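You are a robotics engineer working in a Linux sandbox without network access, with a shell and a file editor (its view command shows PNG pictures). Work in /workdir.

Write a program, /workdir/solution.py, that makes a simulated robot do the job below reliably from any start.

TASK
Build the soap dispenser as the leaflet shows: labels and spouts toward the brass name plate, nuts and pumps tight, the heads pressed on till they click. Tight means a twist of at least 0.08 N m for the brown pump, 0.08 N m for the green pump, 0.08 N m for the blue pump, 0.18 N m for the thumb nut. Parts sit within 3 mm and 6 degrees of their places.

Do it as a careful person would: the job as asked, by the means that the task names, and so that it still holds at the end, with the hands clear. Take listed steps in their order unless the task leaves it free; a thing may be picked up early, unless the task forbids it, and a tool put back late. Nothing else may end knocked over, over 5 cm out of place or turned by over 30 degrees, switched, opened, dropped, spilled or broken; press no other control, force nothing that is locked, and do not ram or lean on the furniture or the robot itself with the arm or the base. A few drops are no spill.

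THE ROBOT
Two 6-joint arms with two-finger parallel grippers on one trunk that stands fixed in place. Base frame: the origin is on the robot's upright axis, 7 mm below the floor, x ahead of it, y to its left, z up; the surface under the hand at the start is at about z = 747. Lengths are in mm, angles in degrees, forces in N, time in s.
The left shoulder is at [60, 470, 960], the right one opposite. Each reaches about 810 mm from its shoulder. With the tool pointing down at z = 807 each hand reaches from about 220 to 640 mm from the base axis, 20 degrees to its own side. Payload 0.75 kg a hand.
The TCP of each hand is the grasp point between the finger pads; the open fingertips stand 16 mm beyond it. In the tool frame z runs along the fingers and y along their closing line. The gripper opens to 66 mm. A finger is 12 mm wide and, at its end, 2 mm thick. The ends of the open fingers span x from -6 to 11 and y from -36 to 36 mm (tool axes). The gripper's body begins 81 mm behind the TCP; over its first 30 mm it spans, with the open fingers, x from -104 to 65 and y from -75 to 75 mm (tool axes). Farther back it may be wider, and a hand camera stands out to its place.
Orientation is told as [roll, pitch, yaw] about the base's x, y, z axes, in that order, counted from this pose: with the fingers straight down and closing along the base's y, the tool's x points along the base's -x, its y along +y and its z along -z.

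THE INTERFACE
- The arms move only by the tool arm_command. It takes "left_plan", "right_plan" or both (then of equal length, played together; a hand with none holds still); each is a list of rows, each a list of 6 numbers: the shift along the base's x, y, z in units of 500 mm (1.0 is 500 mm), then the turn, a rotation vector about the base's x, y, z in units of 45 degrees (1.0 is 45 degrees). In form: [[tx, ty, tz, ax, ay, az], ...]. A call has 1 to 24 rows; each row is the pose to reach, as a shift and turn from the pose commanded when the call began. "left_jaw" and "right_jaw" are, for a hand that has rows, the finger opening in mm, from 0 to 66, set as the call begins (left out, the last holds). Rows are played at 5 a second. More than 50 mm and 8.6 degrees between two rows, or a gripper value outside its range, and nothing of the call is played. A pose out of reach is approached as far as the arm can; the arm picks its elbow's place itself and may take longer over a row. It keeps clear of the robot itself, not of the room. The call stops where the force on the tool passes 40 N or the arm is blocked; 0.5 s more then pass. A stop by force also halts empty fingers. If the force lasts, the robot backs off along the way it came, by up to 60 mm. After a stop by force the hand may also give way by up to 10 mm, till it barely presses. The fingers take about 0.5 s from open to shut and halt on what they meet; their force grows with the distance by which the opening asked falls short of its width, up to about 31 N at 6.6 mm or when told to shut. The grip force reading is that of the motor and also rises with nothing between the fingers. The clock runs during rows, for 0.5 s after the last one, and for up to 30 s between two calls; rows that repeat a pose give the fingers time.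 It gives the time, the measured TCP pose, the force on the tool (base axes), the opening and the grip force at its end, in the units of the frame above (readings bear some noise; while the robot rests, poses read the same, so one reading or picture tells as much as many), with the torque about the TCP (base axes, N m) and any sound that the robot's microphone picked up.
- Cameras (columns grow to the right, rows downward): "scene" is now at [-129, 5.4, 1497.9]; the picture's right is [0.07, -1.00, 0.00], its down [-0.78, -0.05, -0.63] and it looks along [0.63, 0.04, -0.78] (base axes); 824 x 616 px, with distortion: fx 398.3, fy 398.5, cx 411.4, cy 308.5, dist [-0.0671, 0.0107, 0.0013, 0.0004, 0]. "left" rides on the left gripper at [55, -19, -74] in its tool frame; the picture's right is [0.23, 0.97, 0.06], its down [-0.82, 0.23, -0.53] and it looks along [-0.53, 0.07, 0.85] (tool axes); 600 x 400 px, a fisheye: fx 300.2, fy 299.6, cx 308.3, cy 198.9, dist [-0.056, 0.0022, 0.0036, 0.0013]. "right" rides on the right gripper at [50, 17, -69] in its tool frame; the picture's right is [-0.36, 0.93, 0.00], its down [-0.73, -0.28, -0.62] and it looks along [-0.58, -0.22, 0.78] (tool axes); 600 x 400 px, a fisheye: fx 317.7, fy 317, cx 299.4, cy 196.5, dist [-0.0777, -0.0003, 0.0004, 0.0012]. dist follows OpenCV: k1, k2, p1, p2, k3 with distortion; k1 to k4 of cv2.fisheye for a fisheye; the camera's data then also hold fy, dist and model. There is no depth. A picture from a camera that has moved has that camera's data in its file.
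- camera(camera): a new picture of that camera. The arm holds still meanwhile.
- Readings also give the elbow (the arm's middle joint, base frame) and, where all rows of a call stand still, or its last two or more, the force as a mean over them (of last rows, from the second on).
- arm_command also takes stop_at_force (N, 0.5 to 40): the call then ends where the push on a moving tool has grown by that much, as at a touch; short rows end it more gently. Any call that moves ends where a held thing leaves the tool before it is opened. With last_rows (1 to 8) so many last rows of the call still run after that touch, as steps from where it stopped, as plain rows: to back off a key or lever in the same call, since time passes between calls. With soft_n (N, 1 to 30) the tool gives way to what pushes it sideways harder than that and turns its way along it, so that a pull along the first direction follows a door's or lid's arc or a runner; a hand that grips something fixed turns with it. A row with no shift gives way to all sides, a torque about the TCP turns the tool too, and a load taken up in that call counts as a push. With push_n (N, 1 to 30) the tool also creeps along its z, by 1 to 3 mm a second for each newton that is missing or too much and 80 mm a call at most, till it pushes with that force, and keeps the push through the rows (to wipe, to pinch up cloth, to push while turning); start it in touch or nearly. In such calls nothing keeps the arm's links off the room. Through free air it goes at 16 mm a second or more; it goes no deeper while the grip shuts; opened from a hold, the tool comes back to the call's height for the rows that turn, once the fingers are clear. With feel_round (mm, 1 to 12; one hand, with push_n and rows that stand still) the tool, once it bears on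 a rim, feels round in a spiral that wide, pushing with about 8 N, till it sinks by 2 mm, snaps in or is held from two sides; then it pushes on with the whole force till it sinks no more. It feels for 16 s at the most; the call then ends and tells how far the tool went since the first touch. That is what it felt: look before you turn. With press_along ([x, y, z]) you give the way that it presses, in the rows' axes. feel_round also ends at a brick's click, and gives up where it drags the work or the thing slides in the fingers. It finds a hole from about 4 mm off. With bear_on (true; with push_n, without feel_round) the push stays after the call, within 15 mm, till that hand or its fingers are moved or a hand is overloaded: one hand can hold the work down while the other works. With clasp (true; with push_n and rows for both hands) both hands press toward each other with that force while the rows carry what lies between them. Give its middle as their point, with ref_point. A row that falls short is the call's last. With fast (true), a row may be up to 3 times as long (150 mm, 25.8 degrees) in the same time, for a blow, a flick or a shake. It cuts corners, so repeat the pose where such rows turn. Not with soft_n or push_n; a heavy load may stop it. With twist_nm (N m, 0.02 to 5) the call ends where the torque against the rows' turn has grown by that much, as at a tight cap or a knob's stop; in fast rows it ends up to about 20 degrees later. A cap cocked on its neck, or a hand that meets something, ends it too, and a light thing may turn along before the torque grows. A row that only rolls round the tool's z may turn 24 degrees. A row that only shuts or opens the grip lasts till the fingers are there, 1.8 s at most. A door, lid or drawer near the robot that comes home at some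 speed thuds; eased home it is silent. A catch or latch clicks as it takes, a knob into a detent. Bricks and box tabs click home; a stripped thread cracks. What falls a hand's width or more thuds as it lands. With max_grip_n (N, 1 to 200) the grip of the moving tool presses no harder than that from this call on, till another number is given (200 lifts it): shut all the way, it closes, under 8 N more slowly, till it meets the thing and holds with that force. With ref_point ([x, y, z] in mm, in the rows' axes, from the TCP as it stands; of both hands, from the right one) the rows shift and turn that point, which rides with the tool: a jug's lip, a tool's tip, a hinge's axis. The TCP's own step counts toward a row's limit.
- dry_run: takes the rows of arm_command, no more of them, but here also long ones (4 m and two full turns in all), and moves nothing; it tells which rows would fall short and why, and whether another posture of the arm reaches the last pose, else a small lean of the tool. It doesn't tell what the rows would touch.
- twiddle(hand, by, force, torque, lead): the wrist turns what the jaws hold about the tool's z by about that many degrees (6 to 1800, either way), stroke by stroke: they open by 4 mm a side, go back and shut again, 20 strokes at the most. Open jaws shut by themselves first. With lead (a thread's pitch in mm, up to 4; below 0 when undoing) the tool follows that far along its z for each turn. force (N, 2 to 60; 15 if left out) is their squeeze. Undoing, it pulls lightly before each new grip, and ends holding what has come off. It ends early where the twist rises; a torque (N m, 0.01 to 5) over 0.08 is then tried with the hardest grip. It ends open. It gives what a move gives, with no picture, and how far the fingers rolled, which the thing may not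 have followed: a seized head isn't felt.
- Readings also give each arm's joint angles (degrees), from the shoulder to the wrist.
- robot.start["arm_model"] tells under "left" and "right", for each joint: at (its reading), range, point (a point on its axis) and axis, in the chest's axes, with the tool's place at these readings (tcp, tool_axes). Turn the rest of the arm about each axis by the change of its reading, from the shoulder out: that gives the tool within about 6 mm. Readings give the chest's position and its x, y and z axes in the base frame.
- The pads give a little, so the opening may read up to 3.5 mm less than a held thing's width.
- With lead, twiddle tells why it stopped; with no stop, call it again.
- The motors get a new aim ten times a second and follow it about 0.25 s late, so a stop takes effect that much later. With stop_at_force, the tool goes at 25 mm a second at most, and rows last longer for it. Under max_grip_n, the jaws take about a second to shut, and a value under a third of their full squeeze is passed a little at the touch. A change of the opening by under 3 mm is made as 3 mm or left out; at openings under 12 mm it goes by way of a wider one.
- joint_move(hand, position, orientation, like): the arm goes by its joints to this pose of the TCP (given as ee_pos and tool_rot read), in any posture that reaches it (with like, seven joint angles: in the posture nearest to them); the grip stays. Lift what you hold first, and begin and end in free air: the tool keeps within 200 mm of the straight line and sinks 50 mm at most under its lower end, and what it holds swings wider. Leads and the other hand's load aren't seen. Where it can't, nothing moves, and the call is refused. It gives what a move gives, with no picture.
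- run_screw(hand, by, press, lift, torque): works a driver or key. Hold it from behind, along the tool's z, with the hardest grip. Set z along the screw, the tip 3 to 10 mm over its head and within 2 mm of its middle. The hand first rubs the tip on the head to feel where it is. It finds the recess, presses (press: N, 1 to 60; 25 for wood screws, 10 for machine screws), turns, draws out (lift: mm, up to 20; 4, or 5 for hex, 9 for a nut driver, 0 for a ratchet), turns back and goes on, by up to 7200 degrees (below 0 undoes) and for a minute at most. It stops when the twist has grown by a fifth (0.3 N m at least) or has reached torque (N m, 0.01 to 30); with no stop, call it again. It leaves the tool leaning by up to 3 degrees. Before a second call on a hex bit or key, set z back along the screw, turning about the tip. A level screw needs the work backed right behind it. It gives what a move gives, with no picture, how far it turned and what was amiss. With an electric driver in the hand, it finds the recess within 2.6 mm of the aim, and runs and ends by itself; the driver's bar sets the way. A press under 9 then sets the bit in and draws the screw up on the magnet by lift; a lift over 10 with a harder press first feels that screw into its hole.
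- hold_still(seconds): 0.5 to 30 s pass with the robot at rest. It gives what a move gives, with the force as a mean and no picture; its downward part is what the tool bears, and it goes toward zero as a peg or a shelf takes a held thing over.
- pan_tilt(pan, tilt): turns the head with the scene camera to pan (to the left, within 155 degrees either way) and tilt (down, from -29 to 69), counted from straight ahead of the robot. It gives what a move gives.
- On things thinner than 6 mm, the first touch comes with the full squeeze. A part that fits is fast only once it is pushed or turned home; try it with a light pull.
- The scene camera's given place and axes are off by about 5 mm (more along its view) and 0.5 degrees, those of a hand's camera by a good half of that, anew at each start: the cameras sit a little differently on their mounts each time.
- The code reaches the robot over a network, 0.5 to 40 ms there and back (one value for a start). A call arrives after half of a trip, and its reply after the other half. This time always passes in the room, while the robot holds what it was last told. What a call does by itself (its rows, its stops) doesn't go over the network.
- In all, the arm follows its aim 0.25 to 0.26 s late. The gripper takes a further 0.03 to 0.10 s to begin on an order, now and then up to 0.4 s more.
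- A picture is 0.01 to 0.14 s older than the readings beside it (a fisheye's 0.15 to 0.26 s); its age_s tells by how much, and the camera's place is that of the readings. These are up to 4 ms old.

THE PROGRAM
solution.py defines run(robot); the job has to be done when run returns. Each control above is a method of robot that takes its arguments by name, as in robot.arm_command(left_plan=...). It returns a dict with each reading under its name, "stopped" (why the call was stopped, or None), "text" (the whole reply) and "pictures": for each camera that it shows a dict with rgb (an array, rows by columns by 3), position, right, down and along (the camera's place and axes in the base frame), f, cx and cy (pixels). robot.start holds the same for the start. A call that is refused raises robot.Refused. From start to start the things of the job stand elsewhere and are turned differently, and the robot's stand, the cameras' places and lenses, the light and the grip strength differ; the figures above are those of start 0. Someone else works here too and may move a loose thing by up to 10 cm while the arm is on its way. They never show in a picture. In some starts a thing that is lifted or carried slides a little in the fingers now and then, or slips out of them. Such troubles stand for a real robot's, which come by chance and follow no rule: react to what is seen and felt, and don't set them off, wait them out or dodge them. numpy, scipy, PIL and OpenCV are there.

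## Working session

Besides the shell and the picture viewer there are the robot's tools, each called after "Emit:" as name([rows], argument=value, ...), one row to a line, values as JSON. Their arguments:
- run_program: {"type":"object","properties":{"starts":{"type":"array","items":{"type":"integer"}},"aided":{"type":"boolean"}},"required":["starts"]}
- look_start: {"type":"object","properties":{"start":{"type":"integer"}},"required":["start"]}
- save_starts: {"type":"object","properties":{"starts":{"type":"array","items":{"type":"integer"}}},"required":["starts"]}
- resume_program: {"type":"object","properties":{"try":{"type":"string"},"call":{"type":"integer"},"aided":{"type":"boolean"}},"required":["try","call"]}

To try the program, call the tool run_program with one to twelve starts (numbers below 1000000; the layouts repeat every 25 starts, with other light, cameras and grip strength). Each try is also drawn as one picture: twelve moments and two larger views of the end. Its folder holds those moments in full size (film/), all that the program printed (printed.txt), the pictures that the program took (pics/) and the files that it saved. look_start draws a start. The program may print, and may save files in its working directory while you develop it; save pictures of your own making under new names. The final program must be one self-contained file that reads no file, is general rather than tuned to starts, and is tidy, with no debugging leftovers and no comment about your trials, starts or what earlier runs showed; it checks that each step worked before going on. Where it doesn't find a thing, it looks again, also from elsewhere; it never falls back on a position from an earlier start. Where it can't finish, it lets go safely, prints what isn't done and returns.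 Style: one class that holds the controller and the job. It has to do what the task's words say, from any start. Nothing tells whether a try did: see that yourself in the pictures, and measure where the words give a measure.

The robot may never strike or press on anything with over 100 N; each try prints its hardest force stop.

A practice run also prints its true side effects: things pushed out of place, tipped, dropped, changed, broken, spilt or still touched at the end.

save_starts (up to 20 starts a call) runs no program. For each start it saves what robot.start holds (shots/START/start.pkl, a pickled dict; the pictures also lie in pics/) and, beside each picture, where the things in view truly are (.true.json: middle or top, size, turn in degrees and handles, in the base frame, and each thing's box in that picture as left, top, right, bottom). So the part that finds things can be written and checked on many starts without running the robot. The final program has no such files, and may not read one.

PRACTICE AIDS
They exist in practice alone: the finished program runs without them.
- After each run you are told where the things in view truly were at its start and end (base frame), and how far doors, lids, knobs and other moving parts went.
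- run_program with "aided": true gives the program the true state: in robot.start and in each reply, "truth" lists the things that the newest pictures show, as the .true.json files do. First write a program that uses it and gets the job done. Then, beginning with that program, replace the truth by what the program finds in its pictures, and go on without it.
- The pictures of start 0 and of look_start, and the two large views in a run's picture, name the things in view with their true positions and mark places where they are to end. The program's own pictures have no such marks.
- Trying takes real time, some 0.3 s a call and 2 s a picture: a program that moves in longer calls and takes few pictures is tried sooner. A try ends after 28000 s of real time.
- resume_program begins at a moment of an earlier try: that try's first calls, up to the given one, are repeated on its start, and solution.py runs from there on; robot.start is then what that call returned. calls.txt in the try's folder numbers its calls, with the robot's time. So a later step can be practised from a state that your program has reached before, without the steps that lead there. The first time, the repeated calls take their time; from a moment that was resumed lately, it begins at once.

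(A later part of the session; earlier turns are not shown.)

```bash
cd /workdir && cat src/30_vision.py src/40_hand.py
```

```text
# Pictures

def camera_pose(picture):
    left, _, right = np.linalg.svd(np.c_[picture["right"], picture["down"], picture["along"]])
    pose = shift(picture["position"])
    pose[:3, :3] = left @ right
    return pose


def make_view(picture):
    return Record(image=cv2.GaussianBlur(picture["rgb"].astype(np.float32), (0, 0), 0.7),
                  focal=np.array([picture["f"], picture["fy"]]),
                  centre=np.array([picture["cx"], picture["cy"]]),
                  lens=np.array(picture["dist"], float), fisheye=picture["model"] == "fisheye",
                  pose=camera_pose(picture))


def project(view, points):
    local, k = carry(invert(view.pose), points), view.lens
    if view.fisheye:
        radius = np.maximum(length(local[..., :2]), 1e-9)
        angle = np.arctan2(radius, local[..., 2])
        bent = angle * np.polyval([*k[::-1], 1], np.minimum(angle ** 2, 2))
        return local[..., :2] * (bent / radius)[..., None] * view.focal + view.centre
    flat = local[..., :2] / np.maximum(local[..., 2:], 1)
    square = np.minimum(np.sum(flat ** 2, -1, keepdims=True), 2.5)
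    bent = flat * (np.polyval([k[4], k[1], k[0], 1], square) + 2 * flat @ k[[[3], [2]]])
    return (bent + square * k[[3, 2]]) * view.focal + view.centre


def rays(view, pixels):
    matrix = np.r_[np.c_[np.diag(view.focal), view.centre], [Z]]
    undistort = cv2.fisheye.undistortPoints if view.fisheye else cv2.undistortPoints
    flat = undistort(np.reshape(pixels, (-1, 1, 2)).astype(float), matrix, view.lens)[:, 0]
    return unit(np.c_[flat, np.ones(len(flat))]) @ view.pose[:3, :3].T


def inside(view, pixels):
    size = np.array(view.image.shape[1::-1])
    good = np.all((pixels > 3) & (pixels < size - 4), -1)
    return good & (length(pixels - size / 2) < 0.48 * size[0]) if view.fisheye else good


def sample(image, pixels):
    if not pixels.size:
        return np.zeros(pixels.shape[:-1] + image.shape[2:])
    where = pixels.reshape(-1, pixels.shape[-2], 2).astype(np.float32)
    values = cv2.remap(image, where, None, cv2.INTER_LINEAR)
    return values.reshape(pixels.shape[:-1] + image.shape[2:])


def cells(view, pixels):
    """Row and column of each pixel; those outside fall on the picture's blank border."""
    height, width = view.image.shape[:2]
    whole = np.clip(pixels + 0.5, 0, (width - 1, height - 1)).astype(int)
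    return whole[..., 1], whole[..., 0]


def hidden(solids, eye, points):
    """Which points a solid hides from the eye."""
    planes = solids.reshape(-1, 4).astype(np.float32)
    start = (planes[:, :3] @ eye + planes[:, 3]).astype(np.float32)
    end = points.astype(np.float32) @ planes[:, :3].T + planes[:, 3]
    crossing = start / np.where(start == end, 1e-9, start - end)
    enter = np.where(start > 0, np.where(end > 0, 2, crossing), 0)
    leave = np.where((start <= 0) & (end > 0), crossing, 1)
    size = (len(points), len(solids), SIDES + 2)
    return np.any(enter.reshape(size).max(-1) < leave.reshape(size).min(-1), -1)


def sight(view, solids, points, normals):
    """How well the view shows each point of a surface, from 0 to 1."""
    ray = view.pose[:3, 3] - points
    quality = np.clip(2 * np.sum(unit(ray) * normals, -1) - 0.4, 0, 1)
    quality *= np.minimum(view.focal[0] / length(ray), 1) * inside(view, project(view, points))
    quality[quality > 0] *= ~hidden(solids, view.pose[:3, 3], points[quality > 0])
    return quality


def outline(edges, eye):
    """Where the edge samples lie as seen from the eye, and which of them show."""
    point, along, face, other = np.split(edges[:, :12], 4, 1)
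    radius, kind = edges[:, 12], edges[:, 13]
    ray = unit(eye - point)
    one, two = np.sum(face * ray, -1), np.sum(other * ray, -1)
    outward = unit(np.cross(along, ray))
    sign = np.where(kind == FLANK, 1, np.sign(np.sum((face + other) * outward, -1)))
    shows = np.select([kind == SILHOUETTE, kind == CREASE, kind == OPENING],
                      [one * two < 0, np.maximum(one, two) > 0, one > 0.08], True)
    return point + outward * (sign * radius)[..., None], shows


def visible(view, body, pose, screens):
    """The samples of a body that show in the picture, past the solids in front of it."""
    eye = carry(invert(pose), view.pose[:3, 3])
    solids = np.r_[placed(body.solids, pose, -0.6), screens]

    def clear(points, shows):
        points = carry(pose, points)
        shows &= inside(view, project(view, points))
        shows[shows] = ~hidden(solids, view.pose[:3, 3], points[shows])
        return shows

    return shape([body.edges[clear(*outline(body.edges, eye))]],
                 [body.skin[clear(body.skin[:, :3], footprint(body.skin, eye) > 0)]])


def footprint(skin, eye):
    """The solid angle of each skin sample. Glancing faces mirror the room and count less."""
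    ray = eye - skin[:, :3]
    facing = np.sum(unit(ray) * skin[:, 3:6], -1)
    return skin[:, 6] * np.maximum(facing - 0.25, 0) / np.sum(ray ** 2, -1)


def trace(view, edges, pose):
    """Edge samples in the room and in the picture, with their normals and weights there."""
    points = carry(pose, outline(edges, carry(invert(pose), view.pose[:3, 3]))[0])
    pixels = project(view, points)
    along = project(view, points + edges[:, 3:6] @ pose[:3, :3].T * 0.1) - pixels
    weight = np.minimum(length(along) * edges[:, 14] * 10 / 4, 1)
    return points, pixels, unit(along[:, ::-1] * (-1, 1)), weight


def match(view, pixels, normals, reach):
    """How far the picture's edges lie along the normals, and how sure each one is."""
    offsets = np.arange(-np.ceil(2.5 * reach) - 2, np.ceil(2.5 * reach) + 2.1, 0.5)
    colours = sample(view.image, pixels[:, None] + normals[:, None] * offsets[:, None])
    slope = length(colours[:, 2:] - colours[:, :-2])
    before, middle, after = slope[:, :-2], slope[:, 1:-1], slope[:, 2:]
    fine = 0.25 * (before - after) / np.minimum(before - 2 * middle + after, -1e-6)
    places = offsets[2:-2] + np.clip(fine, -0.5, 0.5)
    votes = ((middle > before) & (middle >= after)) * (middle ** 2 / (middle ** 2 + 50)) ** 2
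    votes = votes * np.sqrt(middle / 20) * np.exp(-0.5 * (places / reach) ** 2)
    total = votes.sum(-1)
    return np.sum(votes * places, -1) / (total + 1e-9), total / (total + 0.15)


def slopes(view, points, pixels, normals, pivot):
    """How far each edge moves along its normal for a step of its body about the pivot."""
    moved = project(view, points + 0.1 * np.eye(3)[:, None]) - pixels
    gradient = np.sum(moved * normals, -1).T * 10
    return np.c_[gradient, np.radians(np.cross(points - pivot, gradient))]


# Colour. A tint is the log of red over green, of blue over green and of the brightness. The
# table's is counted from its own mean in each camera, and all others from the robot's grey deck,
# which takes out the light and the camera's cast. Each paint has a mean tint, a tolerance, and
# the paints that it can't be told from.

PAINTS = {
    TABLE: ((0, 0, -0.15), (0.025, 0.03, 0.25), [LABEL]),
    LABEL: ((0.05, -0.13, 0.92), (0.04, 0.07, 0.2), [TABLE, PALE]),
    PALE: ((0.02, -0.075, 0.97), (0.04, 0.07, 0.25), [LABEL]),
    SLATE: ((-0.015, -0.02, 0.17), (0.037, 0.065, 0.3), []),
    BLACK: ((0.02, -0.05, -0.83), (0.06, 0.1, 0.35), [SLATE]),
    BRASS: ((0.2, -0.72, 0.25), (0.055, 0.18, 0.55), []),
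    WOOD: ((0.255, -0.39, 0.32), (0.055, 0.09, 0.35), [BROWN, BRASS]),
    BROWN: ((0.4, -0.42, 0.12), (0.11, 0.17, 0.35), [WOOD]),
    GREEN: ((-0.21, -0.33, 0.3), (0.11, 0.09, 0.35), []),
    BLUE: ((-0.24, 0.2, 0.27), (0.12, 0.13, 0.35), []),
}


def tints(colours):
    return np.log(colours + 4) @ np.float32([[1, 0, 1 / 3], [-1, -1, 1 / 3], [0, 1, 1 / 3]])


def appraise(view, table_tint, deck_contrast):
    """Maps the evidence for each paint (-1 to 1) and for edges, by their doubled angle."""
    height, width = view.image.shape[:2]
    valid = inside(view, grid(range(height), range(width))[:, ::-1]).reshape(height, width)
    tint = np.moveaxis(tints(view.image) - np.float32(table_tint), -1, 0).copy()
    distance, view.paints = np.empty((2, len(PAINTS), height, width), np.float32)
    for paint, (mean, tolerances, _) in PAINTS.items():
        centres = np.float32(mean + deck_contrast * (paint != TABLE))
        distance[paint] = np.sqrt(sum(((channel - centre) / tolerance) ** 2 for
                                      channel, centre, tolerance in zip(tint, centres, tolerances)))
    for paint, (_, _, akin) in PAINTS.items():
        rivals = [other for other in PAINTS if other != paint and other not in akin]
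        nearest = np.minimum(distance[rivals].min(0), 5)
        view.paints[paint] = np.clip(nearest - distance[paint], -1, 1) * valid
    glare = valid & (tint[2] > -0.35) & (distance[TABLE] > 2.5)
    view.paints[SLATE:] = np.maximum(view.paints[SLATE:], np.where(glare, 0.15, -1))
    across, down = cv2.Sobel(view.image, -1, 1, 0) / 8, cv2.Sobel(view.image, -1, 0, 1) / 8
    power = np.sum(across ** 2 + down ** 2, -1) + 40
    grain = np.dstack([np.sum(down ** 2 - across ** 2, -1), -2 * np.sum(across * down, -1)])
    grain *= (valid / power)[..., None]
    view.grain = 0.6 * (cv2.GaussianBlur(grain, (0, 0), 0.8) + cv2.GaussianBlur(grain, (0, 0), 3))


def likeness(view, body, paint, poses):
    """How well the picture suits the body at each pose: in colour, border and edges."""
    points, shows = outline(body.edges, carry(invert(poses), view.pose[:3, 3])[..., None, :])
    pixels = project(view, carry(poses, points))
    along = project(view, carry(poses, points + body.edges[:, 3:6])) - pixels
    span, (u, v) = shows * length(along) * body.edges[:, 14], np.moveaxis(unit(along), -1, 0)
    grain = view.grain[cells(view, pixels)]
    edges = grain[..., 0] * (u * u - v * v) + grain[..., 1] * 2 * u * v
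    one, other = (view.paints[paint][cells(view, pixels + np.stack([-v, u], -1) * side)]
                  for side in (-2.5, 2.5))
    return (0.3 * colouring(view, body, poses)
            + np.sum(span * (0.5 * edges + 0.1 * abs(one - other)), -1) / (span.sum(-1) + 1e-9))


def colouring(view, body, poses, paint=None):
    """The mean evidence for the skin's own paints, or for another one."""
    area = footprint(body.skin, carry(invert(poses), view.pose[:3, 3])[..., None, :])
    where = cells(view, project(view, carry(poses, body.skin[:, :3])))
    evidence = view.paints[(paint or body.skin[:, 7].astype(int), *where)]
    return np.sum(area * evidence, -1) / (area.sum(-1) + 1e-12)


def climb(score, poses, jitter, random):
    """Improves the best of the poses by random steps, which the jitter matrix shapes."""
    scores = score(poses)
    for count, scale in zip((24, 16, 10, 6, 4, 3, 2, 2, 1), np.geomspace(1, 0.08, 9)):
        poses = poses[np.argsort(-scores)[:count]]
        steps = random.normal(0, scale, (len(poses), 12 + 80 // count, 6)) @ jitter
        steps[:, 0] = 0
        trials = nudge(poses[:, None], steps)
        scores = score(trials)
        poses, scores = trials[np.arange(len(poses)), scores.argmax(1)], scores.max(1)
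    return poses[0]


def edge_pull(view, edges, pose, reach):
    """What the edges tell about a step of their body, allowing for the model's own errors."""
    points, pixels, normals, weight = trace(view, edges, pose)
    offsets, sure = match(view, pixels, normals, reach)
    rates = slopes(view, points, pixels, normals, pose[:3, 3])
    weighted = rates.T * weight * sure / (0.6 * reach) ** 2
    ray = points.mean(0) - view.pose[:3, 3]
    size = 2 * length(points - points.mean(0)).mean() + 1
    errors = np.diag(np.repeat([0.1 + length(ray) / 1000, 10 / size], 3) ** 2)
    errors[:3, :3] += np.outer(ray, ray) * (0.5 * length(ray) / view.focal[0] / size) ** 2
    lever = leverage(ROOM, shift(points.mean(0)), pose[:3, 3])
    damping = np.linalg.inv(np.eye(6) + weighted @ rates @ lever @ errors @ lever.T)
    return damping @ weighted @ rates, damping @ weighted @ offsets


def fit_edges(view, body, pose, expected, doubt, screens, credit=0):
    """Draws a pose onto the picture's edges, held loosely to the expected one."""
    part = visible(view, body, pose, screens)
    if extent(view, part, pose) > 5:
        for reach in (2.5, 2, 1.5, 1.2, 1, 1, 1):
            weights, force = edge_pull(view, part.edges, pose, reach)
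            pose = nudge(pose, np.linalg.solve(np.eye(6) + doubt @ weights,
                                               doubt @ force + gap(expected, pose)))
        part = visible(view, body, pose, screens)
    fit, seen = agreement(view, part, pose, credit), share(view, part, body, pose)
    return Record(pose=pose, part=part, fit=fit, share=seen,
                  worth=fit * min(0.5 + seen, 1) * min(0.6 + extent(view, part, pose) / 100, 1))


def extent(view, body, pose):
    """The length of the edges in the picture, in stretches of four pixels."""
    return trace(view, body.edges, pose)[3].sum()


def agreement(view, body, pose, credit):
    """Near 1 where the visible samples find both their edges and, beyond the credit, their colour."""
    _, pixels, normals, weight = trace(view, body.edges, pose)
    if weight.sum() < 5:
        return 0
    across = np.c_[normals[:, 1] ** 2 - normals[:, 0] ** 2, -2 * normals.prod(-1)]
    aligned = np.sum(unit(view.grain[cells(view, pixels)]) * across, -1) > 0.5
    edges = np.average(match(view, pixels, normals, 0.8)[1] * aligned, weights=weight)
    return edges * np.clip(0.6 + colouring(view, body, pose), credit, 1)


def share(view, part, whole, pose):
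    """How much of the side that faces the camera is in sight."""
    eye = carry(invert(pose), view.pose[:3, 3])
    return footprint(part.skin, eye).sum() / (footprint(whole.skin, eye).sum() + 1e-12)


def marking(view, thing, pose, screens):
    """Pixels that speak for the thing's mark at this pose; negative if against it.

    A label or plate is told by its paint, or by how its hue differs from the face around it.
    A hole is told by being darker.
    """
    skin = thing.shape.skin
    face = skin[skin[:, 3:6] @ unit(skin[skin[:, 7] == thing.mark, 3:6].sum(0)) > 0.99]
    face = visible(view, shape(skin=[face], solids=thing.shape.solids), pose, screens).skin
    mark, around = face[face[:, 7] == thing.mark], face[face[:, 7] == thing.paint]
    if min(len(mark), len(around)) < 6:
        return 0
    seen = [np.median(tints(sample(view.image, project(view, carry(pose, part[:, :3])))), 0)
            for part in (mark, around)]
    expected = np.subtract(PAINTS[thing.mark][0], PAINTS[thing.paint][0]) * (1, 1, 0)
    expected = -Z if thing.mark == BLACK else expected
    contrast = (seen[0] - seen[1]) @ expected / (expected @ expected)
    area = footprint(mark, carry(invert(pose), view.pose[:3, 3])).sum() * view.focal.prod()
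    return area * np.clip(4 * contrast - 1.2, colouring(view, shape(skin=[mark]), pose), 1)


def blank(view, bodies):
    """A copy of the view without the colour that these bodies account for."""
    mask = np.zeros(view.image.shape[:2], np.uint8)
    for body, pose, paint in bodies:
        skin = body.skin[body.skin[:, 7] == paint]
        points = carry(pose, skin[:, :3])
        radii = 1.5 + 0.7 * np.sqrt(skin[:, 6]) * view.focal[0] / length(points - view.pose[:3, 3])
        for pixel, radius in zip(project(view, points).clip(-99, 9999).round(), radii):
            cv2.circle(mask, pixel.astype(int), int(radius), 1, -1)
    return altered(view, paints=np.where(mask, np.minimum(view.paints, 0), view.paints))


def in_area(thing, points):
    """Whether the thing may be at these points. The leaflet stands behind the work."""
    low, high = ((500, -600), (1100, 600)) if thing.kind == "leaflet" else ((165, -760), (950, 680))
    return np.all((points[..., :2] > low) & (points[..., :2] < high), -1)


def grazing(view, points):
    """Whether the camera sees these points from too far and low to tell what is there."""
    ray = view.pose[:3, 3] - points
    return length(ray[..., :2]) > 150 + 1.8 * ray[..., 2]


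def guesses(view, thing, rests, yaws, screens, random):
    """Resting poses that each put some of the thing's paint on a pixel of that paint."""
    mask = view.paints[thing.paint] > 0.5
    if mask.sum() < 12:
        return np.zeros((0, 4, 4))
    _, blobs, stats, _ = cv2.connectedComponentsWithStats(mask.astype(np.uint8))
    odds = np.maximum(stats[blobs[mask], cv2.CC_STAT_AREA], 100) ** -0.3
    ray = rays(view, random.choice(np.argwhere(mask)[:, ::-1], 12000, p=odds / odds.sum()))
    poses = turn(Z, random.uniform(*yaws, len(ray))) @ random.choice(rests, len(ray))
    spots = random.choice(thing.shape.skin[thing.shape.skin[:, 7] == thing.paint, :3], len(ray))
    spots, eye = carry(poses, spots[:, None])[:, 0], view.pose[:3, 3]
    hits = eye + ray * ((spots - eye)[:, 2] / np.minimum(ray[:, 2], -1e-3))[:, None]
    fine = np.flatnonzero(in_area(thing, hits) & ~grazing(view, hits))[:3000]
    fine = fine[~hidden(screens, eye, hits[fine])][:1500]
    return shift(hits[fine] - spots[fine]) @ poses[fine]


# The hand as balls (centre and radius) for collisions, and the ways to grip each part

FINGER_BALLS = np.array([(x, 1.2 + 0.27 * depth, 16 - depth, 1.9 + 0.19 * depth)
                         for depth in (2, 6, 11, 18, 26, 36)
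                         for x in (-2 - 0.15 * depth, 3, 8.5)]
                        + [(x, 19, z, 16) for x in (-12, 14) for z in (-40, -60)])
PALM_BALLS = np.array([(x, y, -96, 21) for x in (-15, 6) for y in range(-60, 61, 20)]
                      + [(52, y, -80, 22) for y in (-18, 0, 18)]
                      + [(x, y, -114, 31) for x in (-55, -98) for y in (-9, 9)]
                      + [(0, 0, z, 46) for z in (-130, -165, -200)])
TILTS, ROUND = np.arange(-153, 154, 9), np.arange(0, 360, 10)
STEEP, UPRIGHT = TILTS[abs(TILTS) < 60], TILTS[abs(TILTS) < 40]


def hand_balls(opening):
    balls = FINGER_BALLS + (0, opening / 2, 0, 0)
    return np.r_[balls, balls * (1, -1, 1, 1), PALM_BALLS]


def hull(thing, pose):
    """Balls on the edges of a thing at this pose."""
    points = carry(pose, thinned(thing.shape, 60).edges[:, :3])
    return np.c_[points, np.full(len(points), 3)]


def clearance(solids, points):
    """The distance of each point from the nearest solid."""
    flat = np.c_[points.reshape(-1, 3), np.ones(points.size // 3)].T.astype(np.float32)
    planes = np.swapaxes(solids, 0, 1).astype(np.float32)
    return reduce(np.maximum, (side @ flat for side in planes)).min(0).reshape(points.shape[:-1])


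def strain(joints):
    """How awkward a posture is; endless beyond the joints' limits."""
    nearness = np.exp(np.minimum(np.maximum(LOWEST - joints, joints - HIGHEST), 0) / 7)
    cost = nearness.sum(-1) + (joints[..., 3] / 100) ** 2 + (joints[..., 5] / 400) ** 2
    return np.where(headroom(joints) < 0, np.inf, cost)


def grips(width, yaws, tilts, z, x=(0,), y=(0,), cost=0, leans=(0,), play=14, leeway=4,
          final=False):
    """Tool poses that pinch a thing at these places.

    Only final grips are used to mount it. Those that keep the camera high aim best.
    """
    table = grid(x, y, z, yaws, leans, tilts)
    poses = (shift(table[:, :3]) @ turn(Z, table[:, 3]) @ turn(X, table[:, 4])
             @ turn(Y, table[:, 5]) @ DOWN @ shift((-3.5 * any(tilts), 0, -11)))
    return [Record(pose=pose, width=width, jaw=min(width + play, 66), leeway=leeway, final=final,
                   cost=cost + (row[2] != z[0]) / 4 + final * max(-row[5], 0) / 25)
            for pose, row in zip(poses, table)]


def across(limit, middle=0):
    """The yaws within a limit of the middle one, or of its opposite."""
    return ROUND[abs((ROUND - middle + 90) % 180 - 90) <= limit]


GRIPS = dict(
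    stand=grips(48, across(0), STEEP, [104])
    + grips(11, across(0, 90), STEEP, [50, 40], (-89, 89), (-17, 17), 1),
    base=grips(12, across(0, 90), STEEP, [28], (-31, 31), (-6, 6))
    + grips(14, across(0), STEEP, [28], (-6, 6), (-32, 32)) + grips(14, ROUND, STEEP, [66], POSTS),
    bottle=grips(46, across(0), UPRIGHT, [77], final=True)
    + grips(46, ROUND[::9], TILTS, [77]) + grips(21, ROUND, STEEP, [110]),
    bar=grips(40, across(0), UPRIGHT, [2.5, 6], final=True)
    + grips(40, across(0), UPRIGHT[::2], [4], (0, -20, 20), cost=3, leans=(-12, -6, 6, 12),
            play=8, final=True)
    + grips(40, across(0), STEEP, [6], (0, -30, 30)),
    nut=grips(26, ROUND, UPRIGHT[2:], [8], final=True) + grips(26, ROUND, TILTS, [8, 11, 5])
    + grips(16, ROUND, [9], [8], cost=1, leans=(-90, 90)),
    pump=grips(32, across(20), (-70, -60, -50, -40, 40, 50, 60, 70), [9], final=True)
    + grips(32, across(20), TILTS, [9]) + grips(8, across(10), TILTS, [31], cost=3),
    head=grips(25, across(30, 90), UPRIGHT[2:], [9], final=True)
    + grips(25, across(50, 90), TILTS, [10, 13])
    + grips(48, (-14, 14, 166, 194), TILTS, [15, 12], y=[-11.5], cost=2)
    + grips(20, ROUND, [9], [10], cost=2, leans=(-90, 90)))

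# Where a part that no grip suits can still be pinched askew: x, z and the greatest width
HANDLES = dict(bottle=[(0, 20, 52), (0, 108, 28)], bar=[(x, 3, 48) for x in (-110, 0, 110)],
               nut=[(0, 8, 30)], pump=[(0, 9, 36)], head=[(0, 10, 30)])


def pinches(thing):
    return [altered(grip, pose=invert(thing.pose) @ shift(carry(thing.pose, (x, 0, z))) @ grip.pose)
            for x, z, width in HANDLES[thing.kind]
            for grip in grips(width, ROUND, TILTS, [1, 5], play=9, leeway=18)]


# How each thing can rest, the usual way first, the turns that keep its outline, and the paint
# of the mark that tells these apart
RESTS = dict(stand=turn(X, (0, 101)), bottle=turn(Y, (0, 90)), pump=turn(Y, [90]),
             nut=turn(Y, (0, 90)), head=turn(Y, (0, 90, 90, 180)) @ turn(Z, (0, 14, 166, 0)))
TWINS = dict(base=turn(Z, (0, 180)), stand=turn(Z, (0, 180)), bottle=turn(Z, ROUND[::9]),
             nut=np.array([ROOM, shift(16 * Z) @ turn(X, 180)]))
MARKS = dict(base=BRASS, bottle=LABEL, nut=BLACK)


def grounded(body, poses):
    """The poses raised or lowered till the body just touches the ground."""
    return shift(-Z * carry(poses, body.skin[:, :3]).min(-2)) @ poses


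def departure(thing, pose, other):
    """The distance and the angle between two poses of a thing. A round one's spin is no matter."""
    step = gap(invert(other) @ pose, ROOM)
    return length(step[:3]), slant(other[:3, :3].T @ pose[:3, 2]) if thing.round else length(step[3:])


def fitting(gates, rise, yaws, rest, slip, depth=6.5, pitch=0, torque=0):
    """How a part goes in.

    It comes down from its rise and is let go at its rest, both counted from its seat. On the
    way it passes gates, each given by the height at which it meets a rim, the sideways
    tolerance there, and the x and z of the part's points that have to be in line. It is sunk
    into each by the depth. The slip is how far the part may have strayed from its grip.
    """
    gates = [Record(entry=entry, tolerance=tolerance, tips=shift(grid(x, [0], [z])), depth=depth)
             for entry, tolerance, x, z in gates]
    return Record(gates=gates, rise=rise, spins=turn(Z, yaws), rest=rest, slip=slip, pitch=pitch,
                  torque=torque)


FITTINGS = dict(
    bottle=fitting([(23.5, 0.8, 0, 0)], 135, [0], 0, 12),
    bar=fitting([(26.5, 0.9, POCKETS, 0), (14.5, 0.9, POSTS, 0)], 50, [0, 180], 0, 12),
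    nut=fitting([(8.5, 0.7, 0, 0)], 50, ROUND[::3], 6.8, 4.5, 4.5, pitch=1, torque=0.18),
    pump=fitting([(112, 2.5, 0, -98), (91, 4, 0, -98), (28, 1.2, 0, -14), (14, 1, 0, 0)],
                 135, ROUND, 6, 10, pitch=3, torque=0.08),
    head=fitting([(10.5, 0.6, 0, 0)], 55, [0], 5, 5, 4))
```

```bash
cd /workdir && cat src/50_state.py src/55_seeing.py
```

```text
COLOURS = dict(brown=BROWN, green=GREEN, blue=BLUE)
SLACK = np.array([0.8, 0.8, 0.8, 0.15, 0.15, 0.15])
CELL, STROKE, GYRATION = 15, 158, 81
SURE, GOOD_FIT, POOR_FIT = 0.6, 0.5, 0.3


class Dispenser:
    """The controller and the job."""

    def __init__(self, robot):
        self.robot, self.reading = robot, robot.start
        self.random = np.random.default_rng(0)
        self.covariance, self.frames, self.things = np.zeros((0, 0)), [], []
        self.table = self.add_frame(shift(Z * 741), (0, 0, 10, 0, 0, 0))
        self.scene = self.add_frame(ROOM, (5, 5, 8, 0.5, 0.5, 0.5), tint=None)
        self.arms = [self.add_arm(name) for name in ("left", "right")]
        self.deck_top, self.deck_contrast = self.arms[0].shoulder[2, 3] - 127, None
        self.deck = placed(DECK, shift(Z * self.deck_top))
        self.fixtures = np.concatenate([self.deck] + [
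            placed(rod(0, -130, 20, 95, BLACK).solids, arm.shoulder) for arm in self.arms])
        self.cells = grid(range(185, 800, CELL), range(-690, 640, CELL), [0])
        self.unseen, self.bare = np.ones(len(self.cells)), np.zeros(len(self.cells))
        self.ceiling, self.reserved, self.mishaps = 210, [], 0
        self.site = self.home = self.current = None
        self.leaflet = self.add_thing("leaflet", make_leaflet(), PALE)
        self.base = self.add_thing("base", make_base(), SLATE)
        self.stand = self.add_thing("pump stand", make_stand(), WOOD)
        self.bar = self.add_thing("lock bar", make_bar(), PALE, [(0, 0, 107.5)])
        self.bottles, self.pumps, self.heads = (
            [self.add_thing(f"{colour} {kind}", make(paint), paint, [(x, 0, level)])
             for (colour, paint), x in zip(COLOURS.items(), POCKETS)]
            for kind, make, level in (("bottle", make_bottle, 12), ("pump", make_pump, 120),
                                      ("head", make_head, 146)))
        self.nuts = [self.add_thing(f"{name} nut", make_nut(), BRASS, grid(POSTS, [0], [113.5]))
                     for name in ("first", "second")]
        self.parts = self.bottles + [self.bar] + self.nuts + self.pumps + self.heads
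        for bottle, pump, head in zip(self.bottles, self.pumps, self.heads):
            pump.support, head.support = bottle, pump

    # What is known, and how well

    def add_slot(self, sigma):
        slot = len(self.covariance) + np.arange(6)
        self.covariance = np.pad(self.covariance, (0, 6))
        self.covariance[slot, slot] = np.square(sigma)
        return slot

    def add_frame(self, pose, sigma, **more):
        self.frames.append(Record(pose=pose, slot=self.add_slot(sigma), **more))
        return self.frames[-1]

    def add_arm(self, name):
        shoulder = shift(np.add(self.reading["chest position"],
                                self.reading["arm_model"][name]["point"][1]))
        view = make_view(self.reading["pictures"][name])
        mount = invert(self.read_tool(name)) @ view.pose
        arm = Record(name=name, shoulder=shoulder, lag=np.zeros(6), load=None, parked=False,
                     grip=None, haven=None, view=view, stiction=np.ones(6), bias=np.zeros(6),
                     slot=self.add_slot((1, 0.7, 0.8, 2.5, 2.5, 2.5)),
                     root=self.add_frame(shoulder, (5, 5, 2.5, 0.3, 0.3, 0)),
                     slack=self.add_frame(ROOM, SLACK),
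                     camera=self.add_frame(mount, (2.5, 2.5, 3, 0.35, 0.35, 0.35), tint=None))
        arm.joints = inverse(invert(shoulder) @ self.read_tool(name))
        arm.fingers = self.add_frame(ROOM, np.zeros(6), name=name, kind="fingers", paint=BLACK,
                                     hand=arm, mounted=False, done=False)
        return arm

    def add_thing(self, name, body, paint, places=()):
        kind = name.split()[-1]
        twins = TWINS.get(kind, ROOM[None])
        self.things.append(self.add_frame(
            ROOM, np.zeros(6), name=name, kind=kind, shape=body, paint=paint, places=places,
            rests=grounded(body, RESTS.get(kind, ROOM[None])), twins=twins,
            votes=np.zeros(len(twins)), mark=MARKS.get(kind), round=kind in ("nut", "pump"),
            grips=GRIPS.get(kind), fitting=FITTINGS.get(kind), support=None, seat=shift(-100 * Z),
            found=False, upset=0, hand=None, mounted=False, fast=False, done=False, fit=0, trust=0))
        return self.things[-1]

    def read_tool(self, name):
        pose = shift(self.reading[f"{name}_ee_pos"])
        angles = self.reading[f"{name}_tool_rot"]
        pose[:3, :3] = Rotation.from_euler("xyz", angles, degrees=True).as_matrix()
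        return pose @ DOWN

    def opening(self, arm):
        return self.reading[f"{arm.name}_opening"]

    def tool(self, arm):
        """Where the tool truly is."""
        return arm.root.pose @ forward(arm.joints + arm.bias)[2] @ arm.slack.pose

    def parent(self, thing):
        """The frame that holds a thing's pose: a tool, the base or the room."""
        return self.tool(thing.hand) if thing.hand else self.base.pose if thing.mounted else ROOM

    def pose(self, thing):
        return self.parent(thing) @ thing.pose

    def solids(self, thing, grow=0.0):
        return placed(thing.shape.solids, self.pose(thing), grow)

    def riders(self, thing):
        """The parts that are done and make one body with a thing."""
        return [part for part in self.parts if part.done and thing is self.base]

    def whole(self, thing):
        return join(thing.shape, *[moved(part.shape, part.pose) for part in self.riders(thing)])

    def known(self):
        return [thing for thing in self.things if thing.found]

    def loosen(self, frame, sigma):
        """Adds doubt about a frame: along each of its axes, or along each of some steps."""
        steps = sigma if np.ndim(sigma) == 2 else np.diag(sigma)
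        self.covariance[np.ix_(frame.slot, frame.slot)] += steps.T @ steps

    def freedom(self, thing, reach=1):
        """The steps that a thing may well have made unseen, within what holds it."""
        if thing.hand:
            swing = leverage(ROOM, shift(11 * Z), thing.pose[:3, 3])[:, 4] * 6 * reach
            spin = np.r_[0, 0, 0, thing.pose[:3, 2]] * 10 * (thing.kind == "head")
            return np.r_[4 * np.eye(6)[[0, 2]], [swing, spin]] * (thing.kind != "fingers")
        if thing.mounted:
            return np.diag([0.5, 0.5, 1, 0, 0, 8 if thing.kind == "head" else 2 * (not thing.round)])
        tipped = 3 * bool(thing.upset)
        return np.diag([2.5 * reach, 2.5 * reach, tipped, tipped, tipped, 3 * np.sqrt(reach)])

    def jolt(self, size):
        """Allows for the base and its parts having shifted under the hand."""
        self.loosen(self.base, (size, size, 0, 0, 0, size / 2))
        for part in self.riders(self.base):
            self.loosen(part, self.freedom(part) * (0.5, 0.5, 0, 0, 0, 0.3))

    def assume(self, thing, pose, sigma, hand=None, under=None):
        """Starts the estimate of a thing afresh: in a hand, on the table or on the base."""
        thing.pose, thing.hand, thing.found, thing.mounted = pose, hand, True, under is self.base
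        link = np.eye(len(self.covariance))
        link[thing.slot] = 0
        if under is self.table:
            link[np.ix_(thing.slot, under.slot)] = leverage(ROOM, under.pose, pose[:3, 3])
        self.covariance = link @ self.covariance @ link.T
        self.loosen(thing, sigma)

    def correct(self, step):
        for frame in self.frames:
            frame.pose = nudge(frame.pose, step[frame.slot])
        for arm in self.arms:
            arm.bias = arm.bias + step[arm.slot]

    def call(self, control, **arguments):
        """Runs a control and listens. An arm's small unmodelled errors change as it travels."""
        self.reading = getattr(self.robot, control)(**arguments)
        if any(word in str(self.reading.get("heard")) for word in ("snap", "click")):
            for head in self.heads:
                head.fast |= head is self.current
        for arm in self.arms:
            joints = inverse(invert(arm.shoulder) @ self.read_tool(arm.name))
            kept = np.exp(-length(joints - arm.joints) / 60 - 0.03)
            arm.joints, slot = joints, arm.slack.slot
            arm.slack.pose = nudge(ROOM, gap(arm.slack.pose, ROOM) * kept)
            self.covariance[slot] *= kept
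            self.covariance[:, slot] *= kept
            self.loosen(arm.slack, SLACK * np.sqrt(1 - kept ** 2))
        return self.reading

    # Seeing

    def snap(self, arm):
        """A new picture from an arm's camera, or from the scene camera if there is no arm."""
        name = arm.name if arm else "scene"
        view = make_view(self.robot.camera(camera=name)["pictures"][name])
        view.arm, view.given = arm, view.pose
        self.aim(view)
        self.screen(view)
        camera = arm.camera if arm else self.scene
        spots = grid(range(230, 720, 14), range(-520, 520, 14), [self.table.pose[2, 3]])
        spots = spots[inside(view, project(view, spots))]
        spots = spots[~hidden(self.screens(view), view.pose[:3, 3], spots)]
        if len(spots) > 40 or camera.tint is None:
            tint = tints(sample(view.image, project(view, spots)))
            camera.tint = np.median(tint[tint[:, 2] >= np.percentile(tint[:, 2], 40)], 0)
        if not arm:
            spots = grid(range(-50, 150, 14), range(-250, 250, 14), [self.deck_top])
            tint = tints(sample(view.image, project(view, spots)))
            self.deck_contrast = np.median(tint, 0) - camera.tint
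        appraise(view, camera.tint, self.deck_contrast)
        return view

    def aim(self, view):
        arm = view.arm
        view.pose = self.tool(arm) @ arm.camera.pose if arm else view.given @ self.scene.pose

    def screen(self, view):
        for arm in self.arms:
            arm.fingers.shape = join(*[moved(body, shift(Y * side * self.opening(arm) / 2))
                                       for side, body in FINGERS.items()])
        view.solids = {thing.name: self.solids(thing, 0.7)
                       for thing in self.known() + [arm.fingers for arm in self.arms]}
        view.solids["deck"] = self.deck

    def screens(self, view, thing=None):
        own = [part.name for part in [thing, *self.riders(thing)] if part]
        return np.concatenate([solids for name, solids in view.solids.items() if name not in own])

    def sensitivity(self, view, thing):
        """The step of a thing against the camera, for each error in the estimate."""
        matrix, arm, pivot = np.zeros((6, len(self.covariance))), view.arm, self.pose(thing)[:3, 3]
        matrix[:, thing.slot] = leverage(self.parent(thing), thing.pose, pivot)
        if thing.mounted:
            matrix[:, self.base.slot] = leverage(ROOM, self.base.pose, pivot)
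        if not arm:
            matrix[:, self.scene.slot] = -leverage(view.given, self.scene.pose, pivot)
            return matrix
        tool = self.tool(arm)
        matrix[:, arm.camera.slot] = -leverage(tool, arm.camera.pose, pivot)
        if not thing.hand:
            joints = arm.joints + arm.bias
            lever = leverage(arm.root.pose, forward(joints)[2], pivot)
            matrix[:, arm.slot] = -lever @ jacobian(joints)
            matrix[:, arm.root.slot] = -leverage(ROOM, arm.root.pose, pivot)
            matrix[:, arm.slack.slot] = -leverage(tool, arm.slack.pose, pivot)
        return matrix

    def look(self, arm=None):
        """Takes a picture, follows the known things in it and seeks those that are missing."""
        view = self.snap(arm)
        if arm and not arm.load and self.opening(arm) > 15:
            self.follow(view, arm.fingers)
        sizes = {}
        for thing in self.known():
            thing.fit = 0
            if thing.hand in (None, arm):
                part = visible(view, thing.shape, self.pose(thing), self.screens(view, thing))
                sizes[thing.name] = extent(view, part, self.pose(thing))
        for thing in sorted(self.known(), key=lambda thing: -sizes.get(thing.name, 0)):
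            if sizes.get(thing.name, 0) > 8:
                self.judge(view, thing, self.follow(view, thing))
        for thing in self.things:
            for leaning in range(max(thing.upset, 1)):
                if not thing.hand and not thing.mounted and thing.trust < SURE + 0.15 * bool(thing.upset):
                    self.seek(view, thing, leaning)
        cells = carry(self.table.pose, self.cells)
        quality = sight(view, self.screens(view), cells, Z)
        self.unseen *= 1 - 0.9 * quality
        self.bare += quality * sample(view.paints[TABLE], project(view, cells))
        self.note("look", view)
        return view

    def follow(self, view, thing):
        """Fits a thing near where it is expected. A good fit goes into the estimate."""
        def search(samples, reach, lead):
            play = matrix[:, thing.slot] @ self.freedom(thing, reach).T
            wider, samples = doubt + play @ play.T + 0.7 ** 2 * np.eye(6), thinned(samples, 120)
            jitter = np.linalg.cholesky(wider).T
            seeds = nudge(pose, self.random.normal(0, 1.2, (400, 6)) @ jitter)
            best = climb(lambda poses: likeness(view, samples, thing.paint, poses), seeds,
                         jitter / 2, self.random)
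            other = fit_edges(view, body, best, pose, wider, screens, 0.7 * held)
            return other if other.fit > sighting.fit + lead else sighting

        pose, body, screens = self.pose(thing), self.whole(thing), self.screens(view, thing)
        matrix, held = self.sensitivity(view, thing), bool(view.arm) and thing is view.arm.load
        doubt = matrix @ self.covariance @ matrix.T + 0.4 ** 2 * np.eye(6)
        sighting = fit_edges(view, body, pose, pose, doubt, screens, 0.7 * held)
        scale = view.focal[0] / length(pose[:3, 3] - view.pose[:3, 3])
        blur = np.sqrt(np.trace(doubt[:3, :3]))
        if len(sighting.part.edges) and (sighting.fit < 0.65 or blur * scale > 6):
            sighting = search(sighting.part, 1, 0.025 if held else 0.05)
            if sighting.fit < 0.45 and not thing.mounted and (scale > 1.5 or thing is self.base):
                sighting = search(body if held else sighting.part, 6, 0.12)
        sighting.fit *= sighting.share > 0.2 or length(gap(sighting.pose, pose)) < 4
        sighting.fit **= 0.55 if held else 1  # a load is out of focus and in the shade
        if sighting.fit > GOOD_FIT:
            if not held or self.changed(view, sighting):
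                self.absorb(view, thing, sighting)
        elif (blur > 11 or scale < 0.5 or grazing(view, pose[:3, 3])
              or colouring(view, sighting.part, pose, BLACK) > -0.5):
            sighting.share = 0
        return sighting

    def changed(self, view, sighting):
        """Whether a hand's load shows in a new place. The same sight twice tells nothing more."""
        arm, edges = view.arm, sighting.part.edges
        if arm.sighted is not None:
            _, pixels, normals, weights = trace(view, edges, sighting.pose)
            offsets = np.sum((pixels - trace(view, edges, view.pose @ arm.sighted)[1]) * normals, -1)
            if np.average(offsets ** 2, weights=weights) < 1.9 ** 2:
                return False
            self.note("slid", arm.load, np.average(offsets ** 2, weights=weights) ** 0.5)
            self.loosen(arm.load, self.freedom(arm.load) / 2)
        arm.sighted = invert(view.pose) @ sighting.pose
        return True

    def absorb(self, view, thing, sighting):
        """The filter's update. A thing that is far from where it should be has been moved,
        if it can move that way; otherwise the sighting counts less."""
        weights, force = edge_pull(view, sighting.part.edges, sighting.pose, 1)
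        relative, offset = invert(view.pose) @ sighting.pose, np.zeros(len(self.covariance))
        for stage in range(6):
            matrix = self.sensitivity(view, thing)
            miss = gap(view.pose @ relative, self.pose(thing)) + matrix @ offset
            doubt = matrix @ self.covariance @ matrix.T
            damping = np.linalg.inv(np.eye(6) + weights @ doubt)
            pull = damping @ (force + weights @ miss)
            surprise = pull @ doubt @ pull / 20
            if surprise > 1 and stage == 0 and not thing.done:
                self.note("jump", thing, sighting.pose, pull @ doubt @ pull, *miss)
                own = np.linalg.solve(matrix[:, thing.slot], miss[:, None])
                ways = self.freedom(thing) / np.maximum(length(self.freedom(thing)), 1)[:, None]
                self.loosen(thing, (0.5 + 2 * abs(unit(ways) @ own)) * ways)
            elif surprise > 1 and stage < 3 and thing.paint != BLACK:
                self.note("odd", thing, int(20 * surprise))
                weights, force = weights / (2 * surprise), force / (2 * surprise)
            else:
                step = self.covariance @ matrix.T @ pull
                self.correct(step - offset)
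                self.aim(view)
                offset = step
        link = matrix @ self.covariance
        self.covariance -= link.T @ (damping @ weights + weights @ damping.T) / 2 @ link
        self.screen(view)

    def judge(self, view, thing, sighting):
        """Notes how well a thing suits the picture, and which way its mark faces."""
        thing.fit = sighting.fit
        if sighting.fit <= GOOD_FIT and sighting.share > 0.6:
            thing.trust *= 0 if sighting.fit < POOR_FIT else 0.8 if thing.trust < SURE else 1
        if thing.upset and not thing.hand and sighting.share > 0.6:
            thing.trust = min(thing.trust, sighting.fit + 0.03)
        if sighting.fit > GOOD_FIT:
            thing.trust = max(thing.trust, sighting.worth)
        if sighting.fit > GOOD_FIT and thing.mark and (thing.upset or not thing.round):
            thing.votes += [marking(view, thing, self.pose(thing) @ twin, self.screens(view, thing))
                            for twin in thing.twins]
            best = thing.votes.argmax()
            thing.pose, thing.votes = thing.pose @ thing.twins[best], np.roll(thing.votes, -best)

    def stances(self, thing, leaning):
        """Poses in which to look for a thing: its usual one, or any after an upset."""
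        rests = thing.rests if thing.upset else thing.rests[:1]
        if leaning:
            rests = turn(self.random.normal(0, 22, (300, 3))) @ self.random.choice(rests, 300)
            rests = shift(110 * Z * self.random.random((300, 1)) ** 6) @ grounded(thing.shape, rests)
        elif thing is self.bar:
            rests = shift(np.outer((14, 0), Z))
        return self.table.pose @ rests

    def seek(self, view, thing, leaning):
        """Searches the picture for a thing, flat on the table or leaning on something."""
        body, before = self.whole(thing), thing.pose
        others = [other for other in without(self.known(), [thing, *self.riders(thing)])
                  if other.trust]
        blanked = blank(view, [(other.shape, self.pose(other), other.paint) for other in others
                               if other.paint in (thing.paint, *PAINTS[thing.paint][2])])
        screens = np.concatenate([self.deck] + [view.solids[other.name] for other in others])
        taken = np.concatenate([self.deck] + [self.solids(other, -1) for other in others
                                              if other.trust > SURE])
        middle = thing.shape.skin[thing.shape.skin[:, 7] == thing.paint, :3].mean(0)
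        size = length(thing.shape.skin[:, :3] - middle).mean()
        jitter = np.diag(np.repeat([2 + size / 10, min(500 / size, 30)], 3)
                         * (1, 1, leaning, leaning / 2, leaning / 2, 1))
        doubt = np.diag((5, 5, 6, 6, 6, 5) if thing.upset else (5, 5, 3, 1, 1, 5)) ** 2
        coarse, best = moved(thinned(body, 130), shift(-middle)), None
        yaws = (-120, -60) if thing is self.leaflet else (0, 360)
        seeds = guesses(blanked, thing, self.stances(thing, leaning), yaws, screens,
                        self.random) @ shift(middle)
        for _ in range(6 if thing.upset else 3):
            if len(seeds) < 20 or (best and best.fit > 0.7 + 0.1 * thing.upset):
                break
            pose = climb(lambda poses: likeness(blanked, coarse, thing.paint, poses)
                         * in_area(thing, poses[..., :3, 3]), seeds, jitter, self.random)
            seeds = seeds[(length(seeds[:, :3, 3] - pose[:3, 3]) > 20 + size)
                          | (seeds[:, :3, 2] @ pose[:3, 2] < (0.7 if thing.upset else -1))]
            overlap = np.mean(clearance(taken, carry(pose, coarse.skin[:, :3])) < 0)
            pose = pose @ shift(-middle)
            sighting = fit_edges(blanked, body, pose, pose, doubt, self.screens(view, thing))
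            sighting.worth *= 1 - 0.1 * leaning - 0.05 * (pose[2, 2] < thing.rests[0, 2, 2] - 0.5)
            self.note("seek", thing, pose, sighting.fit, sighting.share, sighting.worth, overlap,
                      slant(pose[:3, 2]) / 100)
            if (sighting.fit * min(0.5 + sighting.share, 1) > GOOD_FIT + 0.05 * leaning
                    and sighting.share > 0.4 and overlap < 0.1
                    and sighting.worth > (best.worth if best else 0)):
                best, start = sighting, pose
        if best and best.worth > thing.trust + 0.04:
            tipped = 8 if leaning else 2 if thing.upset else 0.25
            raised = 8 if thing is self.bar else tipped
            self.assume(thing, start, (30, 30, raised, tipped, tipped, 15), under=self.table)
            thing.votes[:] = 0
            self.absorb(view, thing, best)
            thing.pose = max(thing.pose @ thing.twins, key=lambda pose: pose[:, 0] @ before[:, 0])
            self.judge(view, thing, best)

    def note(self, *what):
        pass
```

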